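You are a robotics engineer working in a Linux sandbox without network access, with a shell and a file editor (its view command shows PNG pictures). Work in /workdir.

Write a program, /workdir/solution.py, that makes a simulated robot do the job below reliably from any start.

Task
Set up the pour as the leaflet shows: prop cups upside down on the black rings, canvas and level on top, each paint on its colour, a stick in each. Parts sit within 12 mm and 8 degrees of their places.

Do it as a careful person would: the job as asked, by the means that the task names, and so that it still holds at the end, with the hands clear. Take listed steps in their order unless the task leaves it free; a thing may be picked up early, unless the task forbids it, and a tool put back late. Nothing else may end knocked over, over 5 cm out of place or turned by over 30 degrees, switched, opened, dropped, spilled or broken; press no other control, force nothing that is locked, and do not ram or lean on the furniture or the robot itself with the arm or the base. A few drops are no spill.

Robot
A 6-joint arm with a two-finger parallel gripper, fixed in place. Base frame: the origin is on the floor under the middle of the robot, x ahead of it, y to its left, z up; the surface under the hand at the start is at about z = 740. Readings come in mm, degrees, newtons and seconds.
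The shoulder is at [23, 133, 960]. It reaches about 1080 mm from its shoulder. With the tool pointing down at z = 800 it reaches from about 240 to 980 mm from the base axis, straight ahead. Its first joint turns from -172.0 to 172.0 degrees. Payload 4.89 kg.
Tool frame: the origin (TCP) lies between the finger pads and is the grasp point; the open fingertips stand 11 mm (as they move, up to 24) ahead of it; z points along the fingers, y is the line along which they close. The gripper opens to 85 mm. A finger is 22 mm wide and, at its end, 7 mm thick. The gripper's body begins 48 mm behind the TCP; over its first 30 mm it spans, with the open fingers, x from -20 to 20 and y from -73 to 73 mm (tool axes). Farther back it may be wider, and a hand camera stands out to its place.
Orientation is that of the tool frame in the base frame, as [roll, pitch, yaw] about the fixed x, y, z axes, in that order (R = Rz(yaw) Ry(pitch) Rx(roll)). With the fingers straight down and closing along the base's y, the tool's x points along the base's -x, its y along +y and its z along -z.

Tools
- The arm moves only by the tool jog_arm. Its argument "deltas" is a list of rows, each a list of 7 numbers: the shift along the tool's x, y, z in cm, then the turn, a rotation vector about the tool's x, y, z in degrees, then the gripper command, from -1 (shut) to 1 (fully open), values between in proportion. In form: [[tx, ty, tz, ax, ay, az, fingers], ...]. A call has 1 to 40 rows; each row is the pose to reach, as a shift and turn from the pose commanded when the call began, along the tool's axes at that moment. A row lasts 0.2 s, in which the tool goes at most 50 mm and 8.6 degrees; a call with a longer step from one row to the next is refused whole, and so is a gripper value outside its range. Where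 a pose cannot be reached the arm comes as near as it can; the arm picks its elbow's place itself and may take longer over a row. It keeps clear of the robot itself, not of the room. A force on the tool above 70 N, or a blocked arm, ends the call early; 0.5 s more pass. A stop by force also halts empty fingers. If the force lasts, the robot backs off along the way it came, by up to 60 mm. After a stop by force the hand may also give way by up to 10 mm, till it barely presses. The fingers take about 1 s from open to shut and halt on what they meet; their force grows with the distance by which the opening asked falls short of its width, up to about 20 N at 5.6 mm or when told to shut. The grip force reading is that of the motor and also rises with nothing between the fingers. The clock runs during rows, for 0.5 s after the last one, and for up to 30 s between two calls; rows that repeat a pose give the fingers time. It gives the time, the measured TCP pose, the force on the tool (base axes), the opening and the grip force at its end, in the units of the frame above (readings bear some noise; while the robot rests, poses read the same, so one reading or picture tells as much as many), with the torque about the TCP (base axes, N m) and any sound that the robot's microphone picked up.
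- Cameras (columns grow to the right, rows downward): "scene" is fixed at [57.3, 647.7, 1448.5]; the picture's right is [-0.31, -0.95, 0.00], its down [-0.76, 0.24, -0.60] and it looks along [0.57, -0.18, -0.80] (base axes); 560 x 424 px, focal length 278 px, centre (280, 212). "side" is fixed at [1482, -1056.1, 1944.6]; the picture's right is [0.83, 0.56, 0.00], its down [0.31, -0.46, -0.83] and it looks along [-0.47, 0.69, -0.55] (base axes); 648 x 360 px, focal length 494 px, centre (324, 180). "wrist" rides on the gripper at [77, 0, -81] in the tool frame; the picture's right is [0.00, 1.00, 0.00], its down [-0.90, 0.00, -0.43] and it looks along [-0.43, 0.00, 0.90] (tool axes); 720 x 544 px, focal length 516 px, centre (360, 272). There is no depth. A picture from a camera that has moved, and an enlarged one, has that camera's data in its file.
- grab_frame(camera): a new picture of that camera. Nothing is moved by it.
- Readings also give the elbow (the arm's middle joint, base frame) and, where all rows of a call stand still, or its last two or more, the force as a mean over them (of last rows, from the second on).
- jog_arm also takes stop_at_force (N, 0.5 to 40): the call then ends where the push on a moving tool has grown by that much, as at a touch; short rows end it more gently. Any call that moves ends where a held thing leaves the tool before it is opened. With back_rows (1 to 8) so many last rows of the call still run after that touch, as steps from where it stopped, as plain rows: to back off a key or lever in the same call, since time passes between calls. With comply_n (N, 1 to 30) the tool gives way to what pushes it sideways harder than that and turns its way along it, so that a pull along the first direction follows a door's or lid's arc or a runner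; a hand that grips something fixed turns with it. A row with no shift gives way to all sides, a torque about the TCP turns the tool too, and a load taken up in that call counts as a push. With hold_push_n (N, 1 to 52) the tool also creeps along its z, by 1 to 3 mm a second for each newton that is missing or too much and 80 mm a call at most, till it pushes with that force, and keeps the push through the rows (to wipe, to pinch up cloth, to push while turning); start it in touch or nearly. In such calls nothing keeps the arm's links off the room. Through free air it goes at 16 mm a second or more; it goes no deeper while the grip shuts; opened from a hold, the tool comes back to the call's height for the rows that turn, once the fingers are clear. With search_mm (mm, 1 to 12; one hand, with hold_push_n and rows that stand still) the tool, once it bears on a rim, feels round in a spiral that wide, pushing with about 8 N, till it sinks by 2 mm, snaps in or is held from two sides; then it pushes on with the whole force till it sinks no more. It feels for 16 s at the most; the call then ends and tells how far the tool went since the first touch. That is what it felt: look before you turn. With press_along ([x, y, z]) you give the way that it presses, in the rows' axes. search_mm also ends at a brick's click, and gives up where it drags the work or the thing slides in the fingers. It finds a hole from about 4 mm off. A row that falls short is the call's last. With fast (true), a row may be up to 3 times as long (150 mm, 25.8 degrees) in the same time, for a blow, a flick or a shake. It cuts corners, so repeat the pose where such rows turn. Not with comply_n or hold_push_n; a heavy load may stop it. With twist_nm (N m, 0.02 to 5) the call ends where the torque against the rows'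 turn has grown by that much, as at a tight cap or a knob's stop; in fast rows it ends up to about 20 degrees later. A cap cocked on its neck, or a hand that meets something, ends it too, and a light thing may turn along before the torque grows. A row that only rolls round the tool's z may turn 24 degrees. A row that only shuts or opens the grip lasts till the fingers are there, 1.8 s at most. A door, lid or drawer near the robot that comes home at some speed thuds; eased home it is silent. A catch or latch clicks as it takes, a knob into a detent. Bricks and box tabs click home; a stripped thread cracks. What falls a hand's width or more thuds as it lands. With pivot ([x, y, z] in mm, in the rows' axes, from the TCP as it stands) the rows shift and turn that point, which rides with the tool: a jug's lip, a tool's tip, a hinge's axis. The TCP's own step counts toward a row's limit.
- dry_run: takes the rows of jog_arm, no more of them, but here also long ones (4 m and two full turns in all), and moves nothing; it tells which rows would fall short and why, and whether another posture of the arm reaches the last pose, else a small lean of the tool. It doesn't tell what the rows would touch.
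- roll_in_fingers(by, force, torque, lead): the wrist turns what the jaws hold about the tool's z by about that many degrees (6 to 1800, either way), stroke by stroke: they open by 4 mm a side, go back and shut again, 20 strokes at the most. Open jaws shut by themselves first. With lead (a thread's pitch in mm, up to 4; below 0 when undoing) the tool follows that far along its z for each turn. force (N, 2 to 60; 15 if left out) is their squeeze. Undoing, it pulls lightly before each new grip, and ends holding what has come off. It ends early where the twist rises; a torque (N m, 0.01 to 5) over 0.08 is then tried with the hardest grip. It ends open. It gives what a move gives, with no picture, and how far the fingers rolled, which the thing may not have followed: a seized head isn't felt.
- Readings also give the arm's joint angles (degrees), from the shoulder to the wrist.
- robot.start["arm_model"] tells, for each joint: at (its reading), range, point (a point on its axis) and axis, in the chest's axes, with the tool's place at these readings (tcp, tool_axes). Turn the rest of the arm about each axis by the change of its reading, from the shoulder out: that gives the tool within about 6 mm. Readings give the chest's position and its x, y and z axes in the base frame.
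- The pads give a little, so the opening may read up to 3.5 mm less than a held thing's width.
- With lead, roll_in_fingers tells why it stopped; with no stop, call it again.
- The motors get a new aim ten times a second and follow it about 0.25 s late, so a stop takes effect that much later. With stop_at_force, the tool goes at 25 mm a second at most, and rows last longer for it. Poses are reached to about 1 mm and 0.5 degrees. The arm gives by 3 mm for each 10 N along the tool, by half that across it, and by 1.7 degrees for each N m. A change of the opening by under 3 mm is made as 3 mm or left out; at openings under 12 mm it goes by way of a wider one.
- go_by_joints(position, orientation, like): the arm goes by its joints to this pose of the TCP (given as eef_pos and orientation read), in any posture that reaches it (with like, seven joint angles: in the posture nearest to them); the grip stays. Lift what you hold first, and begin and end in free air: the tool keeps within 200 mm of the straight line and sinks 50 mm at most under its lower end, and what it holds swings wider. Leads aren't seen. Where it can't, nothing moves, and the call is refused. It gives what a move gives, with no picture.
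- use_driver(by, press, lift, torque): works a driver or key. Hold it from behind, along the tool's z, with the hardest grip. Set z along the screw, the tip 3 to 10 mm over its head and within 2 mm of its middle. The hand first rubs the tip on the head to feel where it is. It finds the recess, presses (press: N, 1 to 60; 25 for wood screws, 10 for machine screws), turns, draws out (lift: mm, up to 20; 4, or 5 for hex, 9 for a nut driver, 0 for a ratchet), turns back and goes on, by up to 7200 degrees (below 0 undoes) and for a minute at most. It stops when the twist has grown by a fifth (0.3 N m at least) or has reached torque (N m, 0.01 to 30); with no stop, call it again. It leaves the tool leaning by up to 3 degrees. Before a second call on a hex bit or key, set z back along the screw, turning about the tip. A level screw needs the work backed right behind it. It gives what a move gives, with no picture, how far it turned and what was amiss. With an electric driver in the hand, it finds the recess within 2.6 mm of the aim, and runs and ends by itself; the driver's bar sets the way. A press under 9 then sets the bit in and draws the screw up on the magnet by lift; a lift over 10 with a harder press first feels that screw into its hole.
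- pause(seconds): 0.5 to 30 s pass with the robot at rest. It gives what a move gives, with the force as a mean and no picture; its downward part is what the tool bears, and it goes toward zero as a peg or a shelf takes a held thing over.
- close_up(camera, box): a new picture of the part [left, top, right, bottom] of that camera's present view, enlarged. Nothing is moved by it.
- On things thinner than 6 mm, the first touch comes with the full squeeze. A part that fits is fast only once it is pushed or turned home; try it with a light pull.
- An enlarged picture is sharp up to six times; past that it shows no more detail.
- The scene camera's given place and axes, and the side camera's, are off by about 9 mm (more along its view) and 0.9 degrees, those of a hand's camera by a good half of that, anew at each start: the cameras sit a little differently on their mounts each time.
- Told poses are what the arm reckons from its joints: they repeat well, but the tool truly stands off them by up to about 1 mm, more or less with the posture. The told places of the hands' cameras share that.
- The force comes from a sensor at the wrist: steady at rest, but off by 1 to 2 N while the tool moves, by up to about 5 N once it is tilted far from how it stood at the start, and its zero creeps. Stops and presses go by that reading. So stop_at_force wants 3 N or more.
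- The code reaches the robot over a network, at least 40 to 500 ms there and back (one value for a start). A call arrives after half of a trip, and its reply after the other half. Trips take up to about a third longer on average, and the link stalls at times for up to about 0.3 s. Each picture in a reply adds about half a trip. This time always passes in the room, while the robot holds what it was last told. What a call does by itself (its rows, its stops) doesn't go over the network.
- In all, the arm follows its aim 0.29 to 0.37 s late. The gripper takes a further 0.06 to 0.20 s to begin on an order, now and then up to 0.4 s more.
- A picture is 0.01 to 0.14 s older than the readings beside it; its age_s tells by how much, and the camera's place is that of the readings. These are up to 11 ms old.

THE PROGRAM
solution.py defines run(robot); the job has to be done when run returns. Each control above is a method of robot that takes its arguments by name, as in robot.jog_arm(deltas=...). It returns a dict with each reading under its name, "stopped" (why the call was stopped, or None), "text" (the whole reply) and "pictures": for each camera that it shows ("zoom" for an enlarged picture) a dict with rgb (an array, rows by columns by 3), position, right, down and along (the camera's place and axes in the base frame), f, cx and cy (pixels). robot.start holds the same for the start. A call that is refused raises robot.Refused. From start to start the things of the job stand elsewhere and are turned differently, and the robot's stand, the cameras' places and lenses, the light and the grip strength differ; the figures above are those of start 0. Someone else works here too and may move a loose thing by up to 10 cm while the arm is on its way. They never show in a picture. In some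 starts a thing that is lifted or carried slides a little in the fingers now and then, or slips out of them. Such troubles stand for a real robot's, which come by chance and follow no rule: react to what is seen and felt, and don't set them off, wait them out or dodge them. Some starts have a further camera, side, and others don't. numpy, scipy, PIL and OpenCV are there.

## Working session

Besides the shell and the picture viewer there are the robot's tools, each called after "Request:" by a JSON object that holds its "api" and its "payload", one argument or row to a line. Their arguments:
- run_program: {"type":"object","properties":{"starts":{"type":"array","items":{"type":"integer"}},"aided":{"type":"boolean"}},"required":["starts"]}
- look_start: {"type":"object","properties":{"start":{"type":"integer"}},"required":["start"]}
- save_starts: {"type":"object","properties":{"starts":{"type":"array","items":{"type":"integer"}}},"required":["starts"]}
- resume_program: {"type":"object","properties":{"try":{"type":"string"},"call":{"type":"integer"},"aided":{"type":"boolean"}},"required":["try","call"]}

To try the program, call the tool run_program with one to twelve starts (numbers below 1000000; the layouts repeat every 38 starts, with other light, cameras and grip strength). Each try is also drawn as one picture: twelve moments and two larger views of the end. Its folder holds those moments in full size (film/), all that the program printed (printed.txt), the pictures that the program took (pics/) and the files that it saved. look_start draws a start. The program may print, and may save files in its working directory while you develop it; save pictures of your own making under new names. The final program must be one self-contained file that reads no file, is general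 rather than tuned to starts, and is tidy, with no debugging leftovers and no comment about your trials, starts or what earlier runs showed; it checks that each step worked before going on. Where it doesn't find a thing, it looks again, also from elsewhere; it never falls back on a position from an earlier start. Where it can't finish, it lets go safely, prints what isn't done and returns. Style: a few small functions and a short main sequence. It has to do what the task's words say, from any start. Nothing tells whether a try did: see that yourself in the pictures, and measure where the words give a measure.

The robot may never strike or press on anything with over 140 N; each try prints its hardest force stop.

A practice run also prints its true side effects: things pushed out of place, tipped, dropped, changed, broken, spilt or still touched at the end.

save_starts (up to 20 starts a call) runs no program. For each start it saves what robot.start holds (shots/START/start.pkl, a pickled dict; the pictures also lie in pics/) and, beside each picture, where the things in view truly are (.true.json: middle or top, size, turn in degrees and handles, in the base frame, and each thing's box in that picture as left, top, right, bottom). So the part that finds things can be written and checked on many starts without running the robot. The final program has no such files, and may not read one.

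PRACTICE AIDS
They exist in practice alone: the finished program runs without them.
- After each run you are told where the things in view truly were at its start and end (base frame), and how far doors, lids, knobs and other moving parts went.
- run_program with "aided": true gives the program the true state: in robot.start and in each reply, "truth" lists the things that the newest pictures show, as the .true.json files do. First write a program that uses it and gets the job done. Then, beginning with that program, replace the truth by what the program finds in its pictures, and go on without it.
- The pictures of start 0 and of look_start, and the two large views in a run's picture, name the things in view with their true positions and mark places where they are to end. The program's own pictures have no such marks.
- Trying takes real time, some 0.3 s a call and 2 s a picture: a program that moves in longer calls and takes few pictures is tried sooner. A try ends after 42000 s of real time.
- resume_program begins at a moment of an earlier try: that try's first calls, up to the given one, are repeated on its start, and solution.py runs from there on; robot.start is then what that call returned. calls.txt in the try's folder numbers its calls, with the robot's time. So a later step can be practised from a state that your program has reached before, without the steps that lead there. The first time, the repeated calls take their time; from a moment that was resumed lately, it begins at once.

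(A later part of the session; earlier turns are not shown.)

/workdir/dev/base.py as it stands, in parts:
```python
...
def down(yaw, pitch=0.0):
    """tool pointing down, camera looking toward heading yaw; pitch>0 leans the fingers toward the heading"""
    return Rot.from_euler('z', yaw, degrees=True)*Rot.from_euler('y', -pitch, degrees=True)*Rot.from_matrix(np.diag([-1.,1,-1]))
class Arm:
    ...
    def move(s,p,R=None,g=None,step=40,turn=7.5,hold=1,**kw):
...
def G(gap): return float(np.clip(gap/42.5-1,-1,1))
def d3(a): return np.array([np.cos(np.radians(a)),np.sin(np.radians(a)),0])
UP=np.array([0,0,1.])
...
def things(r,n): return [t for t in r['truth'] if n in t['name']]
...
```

```bash
cd /workdir && ls && cat dev/base.py && cat dev/common.py && cat solution.py | tail -80 && ls runs
```

```text
dev
pics
runs
shots
solution.py
start0
import numpy as np, cv2, pickle
from scipy.spatial.transform import Rotation as Rot, Slerp

def rot(o): return Rot.from_euler('xyz', o, degrees=True)
def down(yaw, pitch=0.0):
    """tool pointing down, camera looking toward heading yaw; pitch>0 leans the fingers toward the heading"""
    return Rot.from_euler('z', yaw, degrees=True)*Rot.from_euler('y', -pitch, degrees=True)*Rot.from_matrix(np.diag([-1.,1,-1]))
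class Arm:
    def __init__(s, robot):
        s.r=robot; s.last=robot.start; s.p=np.array(s.last['eef_pos']); s.R=rot(s.last['orientation']); s.g=1.0
    def rows(s, p, R, g, step=40, turn=7.5):
        p=np.array(p,float)
        rv=(s.R.inv()*R).as_rotvec(degrees=True); d=s.R.inv().apply(p-s.p)
        n=max(1,int(np.ceil(max(np.linalg.norm(d)/step,np.linalg.norm(rv)/turn))))
        return [[*(d*k/n/10),*(rv*k/n),g] for k in range(1,n+1)]
    def move(s,p,R=None,g=None,step=40,turn=7.5,hold=1,**kw):
        R=s.R if R is None else R; g=s.g if g is None else g
        rows=s.rows(p,R,g,step,turn); rows+= [rows[-1]]*hold
        s.last=s.r.jog_arm(deltas=[[float(v) for v in r] for r in rows],**kw); s.g=g
        s.p=np.array(p,float); s.R=R
        if s.last['stopped'] or np.linalg.norm(s.p-s.last['eef_pos'])>3:
            if not s.last['stopped']: print('short',s.p,s.last['eef_pos'])
            s.p=np.array(s.last['eef_pos']); s.R=rot(s.last['orientation'])
        return s.last

class Kin:
    def __init__(s,start):
        m=start['arm_model']; k=[0,1,3,4,5,6]
        s.at=np.array(m['at'])[k]; s.range=np.array(m['range'])[k]
        s.point=np.array(m['point'])[k]+start['chest position']; s.axis=np.array(m['axis'])[k]
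        s.axis/=np.linalg.norm(s.axis,axis=1)[:,None]
        s.tcp=np.array(m['tcp'])+start['chest position']; s.R=Rot.from_matrix(np.array(m['tool_axes']).T).as_matrix()
    def fk(s,q):
        R=np.eye(3); t=np.zeros(3); P=[];A=[]
        Q=Rot.from_rotvec(s.axis*np.radians(q-s.at)[:,None]).as_matrix()
        for i in range(6):
            P.append(R@s.point[i]+t); A.append(R@s.axis[i])
            R=R@Q[i]; t=P[-1]-R@s.point[i]
        return R@s.tcp+t,R@s.R,np.array(P),np.array(A)
    def ik(s,p,R,q):
        q=np.array(q,float)
        for _ in range(60):
            t,M,P,A=s.fk(q)
            e=np.r_[(p-t)/300,Rot.from_matrix(R@M.T).as_rotvec()]
            if np.abs(e).max()<1e-3: return q
            J=np.vstack([np.cross(A,t-P).T/300,A.T])
            d=np.degrees(J.T@np.linalg.solve(J@J.T+1e-3*np.eye(6),e))
            q+=d*min(1,20/np.abs(d).max())
        return None
def side(heading,pitch,cam=1):
    """tool z along heading, pitched down; y about vertical; camera to the left (cam=1) or right (-1)"""
    h,t=np.radians([heading,pitch])
    z=np.array([np.cos(h)*np.cos(t),np.sin(h)*np.cos(t),-np.sin(t)]); x=cam*np.array([-np.sin(h),np.cos(h),0])
    return Rot.from_matrix(np.c_[x,np.cross(z,x),z])

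def G(gap): return float(np.clip(gap/42.5-1,-1,1))
def d3(a): return np.array([np.cos(np.radians(a)),np.sin(np.radians(a)),0])
UP=np.array([0,0,1.])
def show(tag,r): print(tag,'p',r['eef_pos'],'F',r['contact_force'],'gap',r['finger_gap'],'gf',r['grasp_force'],(r['stopped'] or '')[:50],r.get('heard',''))
def things(r,n): return [t for t in r['truth'] if n in t['name']]
def tell(robot,n,cam='scene'):
    r=robot.grab_frame(camera=cam); print('   truth',[(t['name'][:8],t['centre'],t['yaw'],t['tilt']) for t in things(r,n)]); return r
import pickle,json,numpy as np,cv2,glob,os
def truth(i):
    T={}
    for c in ('scene','wrist','side'):
        f=f'/workdir/shots/{i}/pics/000_{c}.true.json'
        if os.path.exists(f):
            for t in json.load(open(f))['things']: T[(t['name'],tuple(t['centre']))]=t
    return list(T.values())
def start(i): return pickle.load(open(f'/workdir/shots/{i}/start.pkl','rb'))
def loadpic(png):
    d=json.load(open(png[:-4]+'.json')); d={k:(np.array(v) if isinstance(v,list) else v) for k,v in d.items()}
    d['rgb']=cv2.imread(png)[:,:,::-1].copy(); return d
def proj(c,P):
    d=np.asarray(P,float)-c['position']; z=d@c['along']
    return np.stack([c['cx']+c['f']*(d@c['right'])/z,c['cy']+c['f']*(d@c['down'])/z],-1)
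def hit(c,uv,z):
    uv=np.asarray(uv,float); r=c['along']+((uv[...,0]-c['cx'])/c['f'])[...,None]*c['right']+((uv[...,1]-c['cy'])/c['f'])[...,None]*c['down']
    return c['position']+r*((z-c['position'][2])/r[...,2])[...,None]
def rot(o): return Rot.from_euler('xyz', o, degrees=True)
def down(yaw, pitch=0.0):
    """tool pointing down, camera looking toward heading yaw; pitch>0 leans the fingers toward the heading"""
    return Rot.from_euler('z', yaw, degrees=True)*Rot.from_euler('y', -pitch, degrees=True)*Rot.from_matrix(np.diag([-1.,1,-1]))
class Arm:
    def __init__(s, robot):
        s.r=robot; s.last=robot.start; s.p=np.array(s.last['eef_pos']); s.R=rot(s.last['orientation']); s.g=1.0
    def rows(s, p, R, g, step=40, turn=7.5):
        p=np.array(p,float)
        rv=(s.R.inv()*R).as_rotvec(degrees=True); d=s.R.inv().apply(p-s.p)
        n=max(1,int(np.ceil(max(np.linalg.norm(d)/step,np.linalg.norm(rv)/turn))))
        return [[*(d*k/n/10),*(rv*k/n),g] for k in range(1,n+1)]
    def move(s,p,R=None,g=None,step=40,turn=7.5,hold=1,**kw):
        R=s.R if R is None else R; g=s.g if g is None else g
        rows=s.rows(p,R,g,step,turn); rows+= [rows[-1]]*hold
        s.last=s.r.jog_arm(deltas=[[float(v) for v in r] for r in rows],**kw); s.g=g
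        s.p=np.array(p,float); s.R=R
        if s.last['stopped'] or np.linalg.norm(s.p-s.last['eef_pos'])>3:
            if not s.last['stopped']: print('short',s.p,s.last['eef_pos'])
            s.p=np.array(s.last['eef_pos']); s.R=rot(s.last['orientation'])
        return s.last

class Kin:
    def __init__(s,start):
        m=start['arm_model']; k=[0,1,3,4,5,6]
        s.at=np.array(m['at'])[k]; s.range=np.array(m['range'])[k]
        s.point=np.array(m['point'])[k]+start['chest position']; s.axis=np.array(m['axis'])[k]
        s.axis/=np.linalg.norm(s.axis,axis=1)[:,None]
        s.tcp=np.array(m['tcp'])+start['chest position']; s.R=Rot.from_matrix(np.array(m['tool_axes']).T).as_matrix()
    def fk(s,q):
        R=np.eye(3); t=np.zeros(3); P=[];A=[]
        Q=Rot.from_rotvec(s.axis*np.radians(q-s.at)[:,None]).as_matrix()
        for i in range(6):
            P.append(R@s.point[i]+t); A.append(R@s.axis[i])
            R=R@Q[i]; t=P[-1]-R@s.point[i]
        return R@s.tcp+t,R@s.R,np.array(P),np.array(A)
    def ik(s,p,R,q):
        q=np.array(q,float)
        for _ in range(60):
            t,M,P,A=s.fk(q)
            e=np.r_[(p-t)/300,Rot.from_matrix(R@M.T).as_rotvec()]
            if np.abs(e).max()<1e-3: return q
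            J=np.vstack([np.cross(A,t-P).T/300,A.T])
            d=np.degrees(J.T@np.linalg.solve(J@J.T+1e-3*np.eye(6),e))
            q+=d*min(1,20/np.abs(d).max())
        return None
def side(heading,pitch,cam=1):
    """tool z along heading, pitched down; y about vertical; camera to the left (cam=1) or right (-1)"""
    h,t=np.radians([heading,pitch])
    z=np.array([np.cos(h)*np.cos(t),np.sin(h)*np.cos(t),-np.sin(t)]); x=cam*np.array([-np.sin(h),np.cos(h),0])
    return Rot.from_matrix(np.c_[x,np.cross(z,x),z])

def G(gap): return float(np.clip(gap/42.5-1,-1,1))
def d3(a): return np.array([np.cos(np.radians(a)),np.sin(np.radians(a)),0])
UP=np.array([0,0,1.])
def show(tag,r): print(tag,'p',r['eef_pos'],'F',r['contact_force'],'gap',r['finger_gap'],'gf',r['grasp_force'],(r['stopped'] or '')[:50],r.get('heard',''))
def things(r,n): return [t for t in r['truth'] if n in t['name']]
def tell(robot,n,cam='scene'):
    r=robot.grab_frame(camera=cam); print('   truth',[(t['name'][:8],t['centre'],t['yaw'],t['tilt']) for t in things(r,n)]); return r

def edge(r):
    g=r['pictures']['wrist']['rgb'].astype(float).mean(2)
    return g[455:475].mean(0)
def run(robot):
    a=Arm(robot); S=robot.start
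    r=a.move([420,550,1000],down(45,0))
    P=sorted(things(S,'prop'),key=lambda t:np.hypot(*t['centre'][:2]))
    log=[]
    for c,z,asks in ((P[0],793,(42,38,38,35)),(P[1],770,(47.5,44.5,41))):
        p=np.array(c['centre'])*[1,1,0]; h=np.degrees(np.arctan2(p[1],p[0]))
        a.move(p+UP*880,down(h),1)
        a.move(p+UP*z,step=20)
        for s in asks:
            r=robot.jog_arm(deltas=[[0,0,-0.02,0,0,0,G(s)]]); a.g=G(s)
            ims=[robot.grab_frame(camera='wrist')['pictures']['wrist']['rgb'][330:420,200:520] for k in range(18)]
            r2=robot.pause(seconds=0.5)
            log.append((z,s,r['t'],r['finger_gap'],r['grasp_force'],r2['t'],r2['finger_gap'],r2['grasp_force'],r2.get('heard'),ims))
            a.p=np.array(r2['eef_pos']); a.move(p+UP*z,g=1)
        a.move(p+UP*900,step=20)
    pickle.dump(log,open('wave.pkl','wb'))
002_start1
004_start0
005_start0
006_start0
007_start0
008_start3
008_start5
009_start0
009_start5
009_start6
009_start8
010_start0
010_start5
010_start8
011_start0
012_start0
012_start5
012_start8
013_start0
```

View /workdir/start0/pics/000_scene.png

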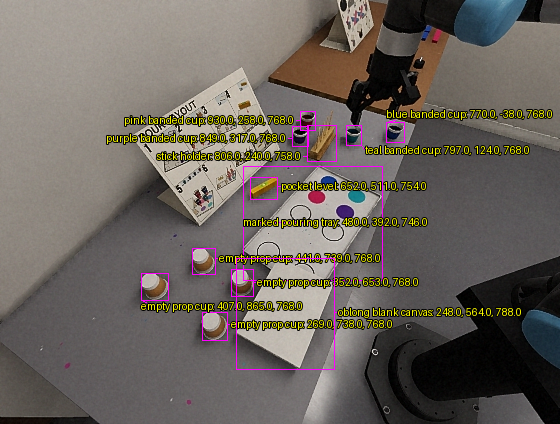

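```bash
cd /workdir && ls runs/013_start0 && cat runs/013_start0/printed.txt | tail -20 && python -c "
import pickle,numpy as np,cv2
L=pickle.load(open('runs/013_start0/wave.pkl','rb'))
for l in L: print(l[:-1])
rows=[]
for l in L:
    ims=l[-1]
    rows.append(np.vstack([im[60:68] for im in ims]))
cv2.imwrite('pics/wave.png',np.hstack([np.vstack(rows[:4]),np.vstack(rows[4:]+[rows[0]*0])])[:,:,::-1].repeat(2,1))
cv2.imwrite('pics/wave2.png',np.vstack([np.hstack(L[1][-1][k*3:k*3+3]) for k in range(6)])[:,:,::-1])
"
```

```text
calls.txt
film
film.png
pics
printed.txt
solution.py
wave.pkl
(793, 42, 8.1, 42.8, 1.9, 12.3, 42.8, 1.4, None)
(793, 38, 16.2, 39.1, 3.5, 20.4, 39.1, 3.6, None)
(793, 38, 24.9, 41.5, 7.2, 29.0, 38.1, 3.7, None)
(793, 35, 33.2, 36.4, 4.1, 37.4, 36.7, 4.9, None)
(770, 47.5, 47.3, 50.0, 5.0, 51.5, 47.9, 1.8, None)
(770, 44.5, 55.7, 45.6, 3.6, 59.9, 45.6, 3.8, None)
(770, 41, 63.6, 43.2, 4.8, 67.8, 43.2, 5.8, None)
```

View /workdir/pics/wave2.png

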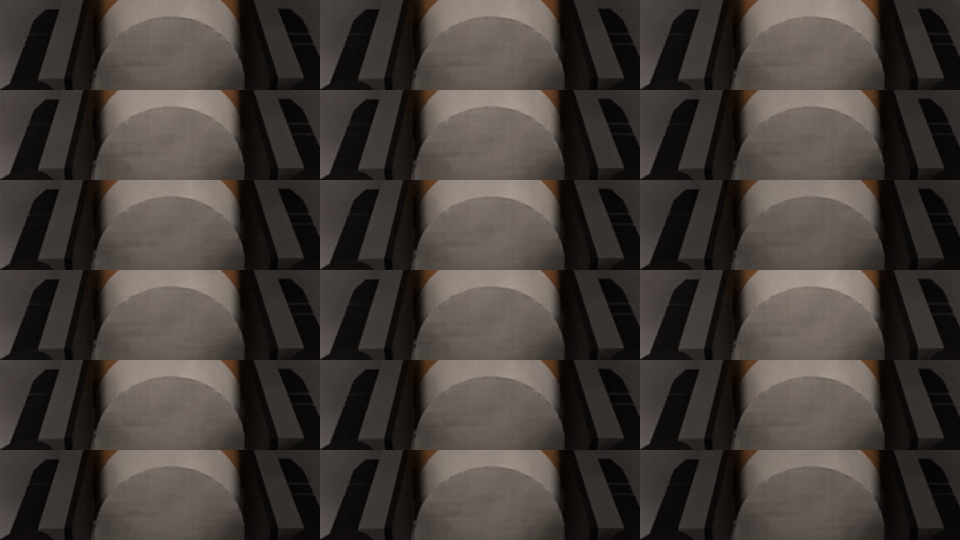

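```bash
cd /workdir && python -c "
import pickle,numpy as np,cv2
L=pickle.load(open('runs/013_start0/wave.pkl','rb'))
for l in L:
    ims=[im.astype(float).mean(2) for im in l[-1]]
    ref=ims[-1][30:70,0:70].astype(np.float32)
    out=[]
    for im in ims:
        im=cv2.copyMakeBorder(im.astype(np.float32),0,0,40,40,cv2.BORDER_REPLICATE)
        m=cv2.matchTemplate(im[20:80,0:160],ref,cv2.TM_CCOEFF_NORMED)
        y,x=np.unravel_index(m.argmax(),m.shape); out.append(int(x-40))
    print(l[:2],out)
"; cat runs/012_start5/printed.txt | head -60
```

```text
(793, 42) [0, 0, 0, 0, 0, 0, 0, 0, 0, 0, 0, 0, 0, 0, 0, 0, 0, 0]
(793, 38) [0, 0, 0, 0, 0, 0, 0, 0, 0, 0, 0, 0, 0, 0, 0, 0, 0, 0]
(793, 38) [-8, -5, -3, -1, -2, 0, 6, 3, 1, 0, 0, 0, 0, 0, 0, 0, 0, 0]
(793, 35) [1, 0, 0, 0, 0, 0, 0, 0, 0, 0, 0, 0, 0, 0, 0, 0, 0, 0]
(770, 47.5) [-3, -2, -1, 0, 6, 1, -19, -12, -3, -3, -2, -1, 0, 0, 0, 0, 0, 0]
(770, 44.5) [0, 0, 0, 0, 0, 0, 0, 0, 0, 0, 0, 0, 0, 0, 0, 0, 0, 0]
(770, 41) [0, 0, 0, 0, 0, 0, 0, 0, 0, 0, 0, 0, 0, 0, 0, 0, 0, 0]
812 39.5 791 39.1/0.0 40.5/3.4>40.5/2.7>40.5/2.2 Fz3.8 | 40.1/0.0 48.1/0.1>39.5/2.9>39.5/2.9 Fz0.1 | 39.5/0.0 40.5/3.5>40.5/2.5>40.5/2.2 Fz4.3 | 39.1/0.1 40.5/3.4>40.5/2.9>40.5/2.6 Fz7.6 | 40.1/0.1 40.5/2.8>40.5/2.8>40.5/2.1 Fz3.4
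803 42.5 780 42.4/0.1 44.1/4.4>43.5/3.0>43.1/2.9 Fz8.2 | 42.4/0.0 43.5/4.2>43.1/2.2>43.1/1.8 Fz5.5 | 43.1/0.0 39.5/19.5>43.1/2.8>43.1/2.3 Fz3.5 | 43.1/0.0 45.6/9.4>43.5/2.0>43.1/2.4 Fz0.8 | 42.4/0.2 43.5/3.6>43.1/2.3>43.1/2.5 Fz5.3
790 [57, 47.5] 48.1/0.0>48.1/0.1 Fz0.6 | 48.1/0.1>48.1/0.1 Fz0.5 | 47.7/0.1>47.7/0.0 Fz0.6 | 47.7/0.1>47.7/0.0 Fz0.4 | 47.7/0.1>47.7/0.0 Fz0.5 | 47.7/0.1>47.7/0.0 Fz0.5
790 [56, 53, 50, 47] 46.0/23.3>48.1/4.0 Fz5.0 | 51.7/6.4>49.2/4.2 Fz0.8 LEFT | 48.8/2.8>48.1/3.4 Fz0.3 LEFT | 48.5/7.4>47.7/1.3 Fz1.4 LEFT | 48.8/6.7>49.2/5.8 Fz0.6 LEFT | 46.7/5.7>47.1/5.6 Fz3.0
```

```bash
cd /workdir && for d in 009_start5 009_start8 010_start0 010_start5 010_start8 011_start0 012_start0 012_start8; do echo "== $d"; cut -c1-330 runs/$d/printed.txt | head -24; done; sed -n '/^def run/,$p' runs/010_start5/solution.py; sed -n '/^def run/,$p' runs/009_start5/solution.py
```

```text
== 009_start5
793 [47, 44, 41, 38] dt 3.0 38.8/3.6>38.8/3.5 | 33.6/15.4>38.8/1.3 CRACK | 39.1/1.5>39.1/1.4 LEFT | 38.0/2.2>38.0/2.2 | 38.0/2.1>38.0/1.7 | 39.5/3.2>37.2/2.6 LEFT
793 [47, 38] dt 1.7 38.8/3.6>38.8/3.3 | 39.5/3.2>39.1/3.5 | 38.8/4.2>38.8/4.2 | 39.5/5.3>38.4/1.9 LEFT CRACK | 40.1/7.0>38.8/1.5 LEFT | 38.8/2.0>38.8/1.8
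803 [44.5, 41.4, 38.3, 35.2] dt 2.4 37.2/0.2>35.1/2.1 LEFT CRACK | 36.9/4.5>35.9/1.4 LEFT | 34.4/15.7>33.6/20.5 | 36.9/4.1>34.8/2.8 LEFT | 35.1/2.1>34.8/1.9 | 34.4/14.5>35.9/1.8
== 009_start8
793 [47, 44, 41, 38] dt 1.8 38.9/1.5>38.5/1.4 LEFT CRACK | 37.4/2.9>37.4/1.7 | 38.5/1.1>38.9/1.8 | 38.5/1.5>38.5/1.5 | 38.5/1.1>38.5/1.9 | 38.5/1.9>38.5/1.8
793 [47, 38] dt 2.5 38.5/3.8>38.5/3.9 | 38.9/3.5>38.9/2.7 | 40.0/7.1>38.5/1.9 LEFT | 40.0/7.4>38.2/1.9 LEFT | 38.5/2.2>38.5/1.8 | 39.2/2.9>38.9/8.5 LEFT CRACK
803 [44.5, 41.4, 38.3, 35.2] dt 2.7 44.6/0.9>34.9/2.7 LEFT | 36.7/5.5>35.6/1.0 LEFT CRACK | 37.1/6.5>35.6/2.0 LEFT | 44.3/0.5>35.6/1.4 LEFT | 36.7/4.5>34.6/1.6 LEFT | 36.4/3.7>36.0/4.1 LEFT
== 010_start0
813 [42, 33] dt 1.7 37.1/6.9>31.3/13.9 LEFT | 37.7/1.0>34.0/1.7 LEFT | 33.7/3.9>34.7/3.4 | 35.7/5.7>33.7/2.1 LEFT | 34.0/4.2>36.0/4.4 | 33.7/4.1>34.7/5.2
781 [50, 41.5] dt 2.5 42.2/7.2>45.2/6.5 | 44.9/6.2>43.2/0.0 LEFT | 47.3/1.7>38.8/8.4 LEFT | 44.5/5.9>42.2/14.8 LEFT | 41.5/2.5>41.5/2.9 | 47.9/1.2>51.7/0.1 LEFT
770 [54, 44.5] dt 1.6 47.3/4.9>47.6/0.0 LEFT | 44.9/2.5>44.9/3.0 | 44.9/2.8>44.9/2.8 | 45.2/2.8>44.9/3.0 | 47.9/6.0>40.5/10.8 LEFT | 42.2/13.6>45.9/1.6
== 010_start5
813 [42, 33] dt 2.0 31.5/24.6>33.6/3.6 CRACK | 33.6/1.5>33.6/2.0 | 32.9/2.2>32.9/2.0 | 33.6/2.2>33.2/1.5 | 32.9/2.2>32.9/1.6 | 33.2/1.9>33.2/1.2
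781 [50, 41.5] dt 1.7 44.8/2.8>42.4/2.6 LEFT | 45.6/0.2>42.4/2.2 LEFT | 42.0/2.6>42.0/1.9 | 42.8/2.6>42.8/3.6 LEFT | 42.0/2.0>42.0/2.0 | 41.6/2.4>41.6/2.2
770 [54, 44.5] dt 1.8 45.6/3.7>46.0/3.0 | 45.6/3.3>45.6/4.0 | 46.0/3.1>46.0/2.8 | 45.6/3.5>46.0/3.5 | 46.0/3.4>46.0/2.8 | 46.0/4.1>46.0/3.2
== 010_start8
813 [42, 33] dt 2.1 33.1/12.1>35.6/8.6 CRACK | 33.5/2.7>33.5/1.5 | 37.4/0.6>33.1/1.3 LEFT | 34.9/7.2>33.1/1.3 LEFT | 33.5/2.1>33.5/1.4 | 33.1/1.9>33.1/1.7
781 [50, 41.5] dt 2.1 42.8/2.0>42.5/1.7 LEFT | 42.1/1.8>42.1/1.9 | 41.0/2.1>41.0/2.5 | 41.0/2.0>41.0/1.8 | 41.8/3.1>41.0/2.3 | 40.7/2.6>40.7/2.6
770 [54, 44.5] dt 1.7 43.6/5.3>43.6/4.3 | 45.7/2.8>45.7/2.8 | 43.6/3.9>43.6/4.1 | 45.4/2.8>45.4/2.8 | 43.9/4.1>43.9/3.9 | 43.2/4.2>43.2/3.6
== 011_start0
['stopped', 'text', 'taken', 'truth', 'pictures']
{'stopped': None, 'text': 'every row is in reach', 'every row is in reach': '', 'truth': [{'name': 'marked pouring tray', 'centre': [480.0, 392.0, 746.0], 'size': [420.0, 240.0, 12.0], 'yaw': -53.0, 'tilt': 0, 'foot_top_z': [740.0, 752.0]}, {'name': 'empty prop cup', 'centre': [352.0, 653.0, 768.0], 'size': [55.0, 54.0, 56.0], '
 p [352.5, 653.0, 792.4] F [-0.2, 0.0, 0.2] gap 41.5 gf 0.0  
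14.3 38.8 1.9 0.1 | 15.4 38.8 1.4 0.5 | 16.6 38.8 1.7 0.4 | 17.7 38.8 1.7 0.3 | 18.8 38.8 2.1 0.4 | 19.9 38.8 2.4 0.4 | 21.0 38.8 2.0 0.5 | 22.1 38.8 2.7 0.4 | 23.2 38.8 2.0 0.3 | 24.3 38.8 1.8 0.1 | 25.4 38.8 2.3 0.1 | 26.5 38.8 2.2 0.4 | 27.6 38.8 2.1 0.2 | 28.7 38.8 2.2 0.4 | 29.8 38.8 1.9 0.4 | 30.9 38.8 2.2 0.3 | 32.0 38.8 
38.4 38.8 2.6 0.0 | 39.5 38.8 2.0 -0.3 | 40.6 38.8 1.4 -0.1 | 41.7 38.8 2.1 0.0 | 42.8 38.8 2.0 -0.2 | 44.0 38.8 2.2 -0.2 | 45.1 38.8 2.1 -0.3 | 46.2 38.8 2.4 -0.2 | 47.3 38.8 2.4 -0.1 | 48.4 38.8 2.0 -0.2 | 
== 012_start0
812 39.5 791 39.1/0.1 40.1/3.1>40.1/3.5>40.1/2.8 Fz3.6 | 40.1/0.2 40.5/3.1>40.5/2.8>44.9/1.4 Fz4.2 LEFT | 40.1/0.1 40.5/4.1>39.4/2.1>39.4/2.3 Fz1.3 | 39.4/0.1 38.4/3.6>38.4/3.6>38.1/3.0 Fz5.1 | 40.1/0.0 43.2/6.0>42.2/0.0>39.1/0.1 Fz0.0
803 42.5 780 42.8/0.0 43.5/5.2>42.2/9.6>42.5/0.0 Fz5.5 | 42.8/0.1 43.2/3.0>40.8/14.8>42.5/0.1 Fz3.5 | 42.8/0.0 43.2/3.0>48.3/1.2>52.7/0.7 Fz2.8 LEFT | 42.8/0.0 43.2/3.2>44.5/5.1>42.8/0.1 Fz3.6 LEFT | 42.8/0.0 43.2/2.5>52.4/0.0>42.5/0.1 Fz3.0
790 [57, 47.5] 49.3/3.5>49.3/3.3 Fz1.7 | 50.7/8.2>50.0/0.1 Fz0.9 LEFT | 50.0/4.8>47.6/4.0 Fz0.3 LEFT | 49.3/2.7>49.3/3.6 Fz1.4 | 45.6/13.7>49.3/5.4 Fz5.5 | 49.3/3.2>49.3/3.0 Fz1.9
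790 [56, 53, 50, 47] 49.0/3.1>49.3/4.4 Fz0.1 | 49.6/9.9>49.0/9.6 Fz1.1 | 47.9/1.2>49.3/4.0 Fz0.5 | 56.4/0.0>49.0/3.8 Fz0.1 | 49.0/3.9>49.0/4.7 Fz1.6 | 49.3/4.0>49.3/3.9 Fz0.1
== 012_start8
812 39.5 791 39.2/0.1 40.3/3.5>40.0/2.2>40.0/1.1 Fz4.9 | 40.0/0.0 40.0/2.6>40.0/1.7>40.0/1.8 Fz0.1 | 40.0/0.1 49.7/0.0>40.3/2.1>40.3/1.8 Fz0.5 | 39.2/0.0 40.0/2.4>40.0/2.5>40.0/2.1 Fz4.6 | 39.6/0.1 41.0/5.3>39.6/1.8>39.6/2.0 Fz0.4
short [152. 770. 780.] [152.2, 770.7, 783.1]
short [152. 770. 800.] [151.6, 769.6, 797.0]
803 42.5 780 42.5/0.1 43.6/3.5>43.2/2.3>42.8/1.9 Fz5.3 | 43.2/0.0 43.9/0.8>43.6/4.7>42.8/1.8 Fz0.5 | 42.8/0.1 51.8/0.3>43.2/1.8>43.2/2.2 Fz0.3 | 42.8/0.1 43.9/4.6>43.2/1.7>43.2/2.2 Fz0.0 | 42.1/0.1 43.2/3.9>42.8/2.1>42.8/1.5 Fz6.2
short [ 596.  131. 1000.] [599.0, 131.5, 996.5]
790 [57, 47.5] 49.3/3.7>49.3/4.1 Fz3.2 | 49.3/3.4>49.3/4.0 Fz3.0 | 49.0/1.9>49.0/2.0 Fz0.4 LEFT | 49.0/2.7>49.0/2.6 Fz1.8 | 48.2/2.5>49.0/3.2 Fz2.3 | 48.2/2.8>48.2/3.4 Fz1.9
790 [56, 53, 50, 47] 46.8/7.5>46.8/7.6 Fz3.4 | 48.2/1.9>48.2/2.0 Fz0.2 LEFT | 46.8/3.9>46.8/3.6 Fz2.7 | 46.8/3.7>46.8/3.8 Fz2.5 | 46.8/3.5>46.8/3.8 Fz2.5 | 46.8/3.5>46.8/4.1 Fz2.6
def run(robot):
    a=Arm(robot); S=robot.start
    r=a.move([420,550,1000],down(45,0))
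    P=sorted(things(S,'prop'),key=lambda t:np.hypot(*t['centre'][:2]))
    plans=[(813,[42,33]),(781,[50,41.5]),(770,[54,44.5])]
    for c,(z,seq) in zip(P,plans):
        p=np.array(c['centre'])*[1,1,0]; h=np.degrees(np.arctan2(p[1],p[0]))
        a.move(p+UP*880,down(h),G(62))
        t=things(robot.grab_frame(camera='wrist'),'prop'); p=min((np.array(x['centre'])*[1,1,0] for x in t),key=lambda x:np.linalg.norm(x-p))
        a.move(p+UP*880)
        a.move(p+UP*z,step=20)
        out=[]
        for k in range(6):
            t0=a.last['t']
            a.last=r=robot.jog_arm(deltas=[[0,0,0,0,0,0,G(s)] for s in seq]); r2=robot.pause(seconds=0.5)
            out.append('%.1f/%.1f>%.1f/%.1f%s%s'%(r['finger_gap'],r['grasp_force'],r2['finger_gap'],r2['grasp_force'],' LEFT' if r['stopped'] else '',' CRACK' if r.get('heard') or r2.get('heard') else ''))
            if k==0:
                for j in range(2): robot.grab_frame(camera='wrist')
            a.move(p+UP*z,g=G(60),hold=0)
        print(z,seq,'dt %.1f'%(r['t']-t0),' | '.join(out))
        a.move(p+UP*900,step=20)
def run(robot):
    a=Arm(robot); S=robot.start
    r=a.move([420,550,1000],down(45,0))
    P=sorted(things(S,'prop'),key=lambda t:np.hypot(*t['centre'][:2]))
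    plans=[(793,[47,44,41,38]),(793,[47,38]),(803,[44.5,41.4,38.3,35.2])]
    for c,(z,seq) in zip(P,plans):
        p=np.array(c['centre'])*[1,1,0]; h=np.degrees(np.arctan2(p[1],p[0]))
        a.move(p+UP*880,down(h),G(62))
        t=things(robot.grab_frame(camera='wrist'),'prop'); p=min((np.array(x['centre'])*[1,1,0] for x in t),key=lambda x:np.linalg.norm(x-p))
        a.move(p+UP*880)
        a.move(p+UP*z,step=20)
        out=[]
        for k in range(6):
            t0=a.last['t']
            a.last=r=robot.jog_arm(deltas=[[0,0,0,0,0,0,G(s)] for s in seq]); r2=robot.pause(seconds=0.5)
            out.append('%.1f/%.1f>%.1f/%.1f%s%s'%(r['finger_gap'],r['grasp_force'],r2['finger_gap'],r2['grasp_force'],' LEFT' if r['stopped'] else '',' CRACK' if r.get('heard') or r2.get('heard') else ''))
            a.move(p+UP*z,g=G(60),hold=0)
        print(z,seq,'dt %.1f'%(r['t']-t0),' | '.join(out))
        a.move(p+UP*900,step=20)
```

```bash
cd /workdir && cat dev/base.py > solution.py && cat >> solution.py <<'EOF'

def fmt(r): return '%.1f/%.1f%s%s'%(r['finger_gap'],r['grasp_force'],'L' if r['stopped'] and 'left' in r['stopped'] else '','CRACK' if r.get('heard') and 'crack' in str(r['heard']) else '')
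def cycle(robot,a,name,p,z,ask):
    h=np.degrees(np.arctan2(p[1],p[0]))
    a.move(p+UP*870,down(h),G(70))
    t=things(robot.grab_frame(camera='wrist'),name)
    if not t: return None,'gone'
    t=min(t,key=lambda x:np.linalg.norm(np.array(x['centre'])*[1,1,0]-p))
    q=np.array(t['centre'])*[1,1,0]
    if t['tilt']>5 or np.linalg.norm(q-p)>30: return None,'moved'
    p=q
    a.move(p+UP*870); a.move(p+UP*z,step=20)
    out=[]
    a.last=r=robot.jog_arm(deltas=[[0,0,0,0,0,0,G(ask)]]); a.g=G(ask); out.append(fmt(r))
    for k in range(8):
        r2=robot.pause(seconds=0.5); out.append(fmt(r2))
        ok=abs(r2['finger_gap']-r['finger_gap'])<0.5 and abs(r2['grasp_force']-r['grasp_force'])<1.2 and abs(r2['finger_gap']-ask-0.7)<2
        r=r2
        if ok: break
    out.append('^')
    out.append(fmt(a.move(p+UP*(z+6),step=3)))
    out.append(fmt(a.move(p+UP*(z+80),step=20)))
    out.append(fmt(a.move(p+UP*(z+120)-d3(h)*100,step=30)))
    out.append(fmt(a.move(p+UP*(z+80),step=30)))
    out.append(fmt(a.move(p+UP*(z+15),step=20)))
    r=a.move(p+UP*(z-3),step=1.5,stop_at_force=3); out.append('dz%.1f'%(r['eef_pos'][2]-z))
    a.move(a.p,g=G(70),hold=0); a.move(p+UP*870,step=25)
    s=' '.join(out)
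    return (None if 'CRACK' in s else p),s
def run(robot):
    a=Arm(robot); S=robot.start
    rng=np.random.default_rng(int(abs(S['truth'][0]['centre'][0]*7+S['truth'][0]['centre'][1])))
    for name,plans in (('prop',[(770,47.5),(770,45.5),(770,43.5),(781,44.5),(781,42),(793,41.5)]),('banded',[(790,50.5),(790,47.5),(790,45),(772,47),(772,44.5)])):
        P=[t for t in things(S,name) if 330<np.hypot(t['centre'][0]-60,t['centre'][1])<860]
        for c in P:
            p=np.array(c['centre'])*[1,1,0]; h=np.degrees(np.arctan2(p[1],p[0]))
            m=d3(np.degrees(np.arctan2(a.p[1],a.p[0])))
            a.move(m*600+UP*1050); a.move(d3(h)*600+UP*1050,down(h)); a.move(p+UP*950)
            for k in rng.permutation(len(plans)):
                z,ask=plans[k]
                p,s=cycle(robot,a,name,p,z,ask)
                print(name,z,ask,'|',s)
                if p is None: break
    print('\n'*30)
EOF
```

```text
(no output)
```

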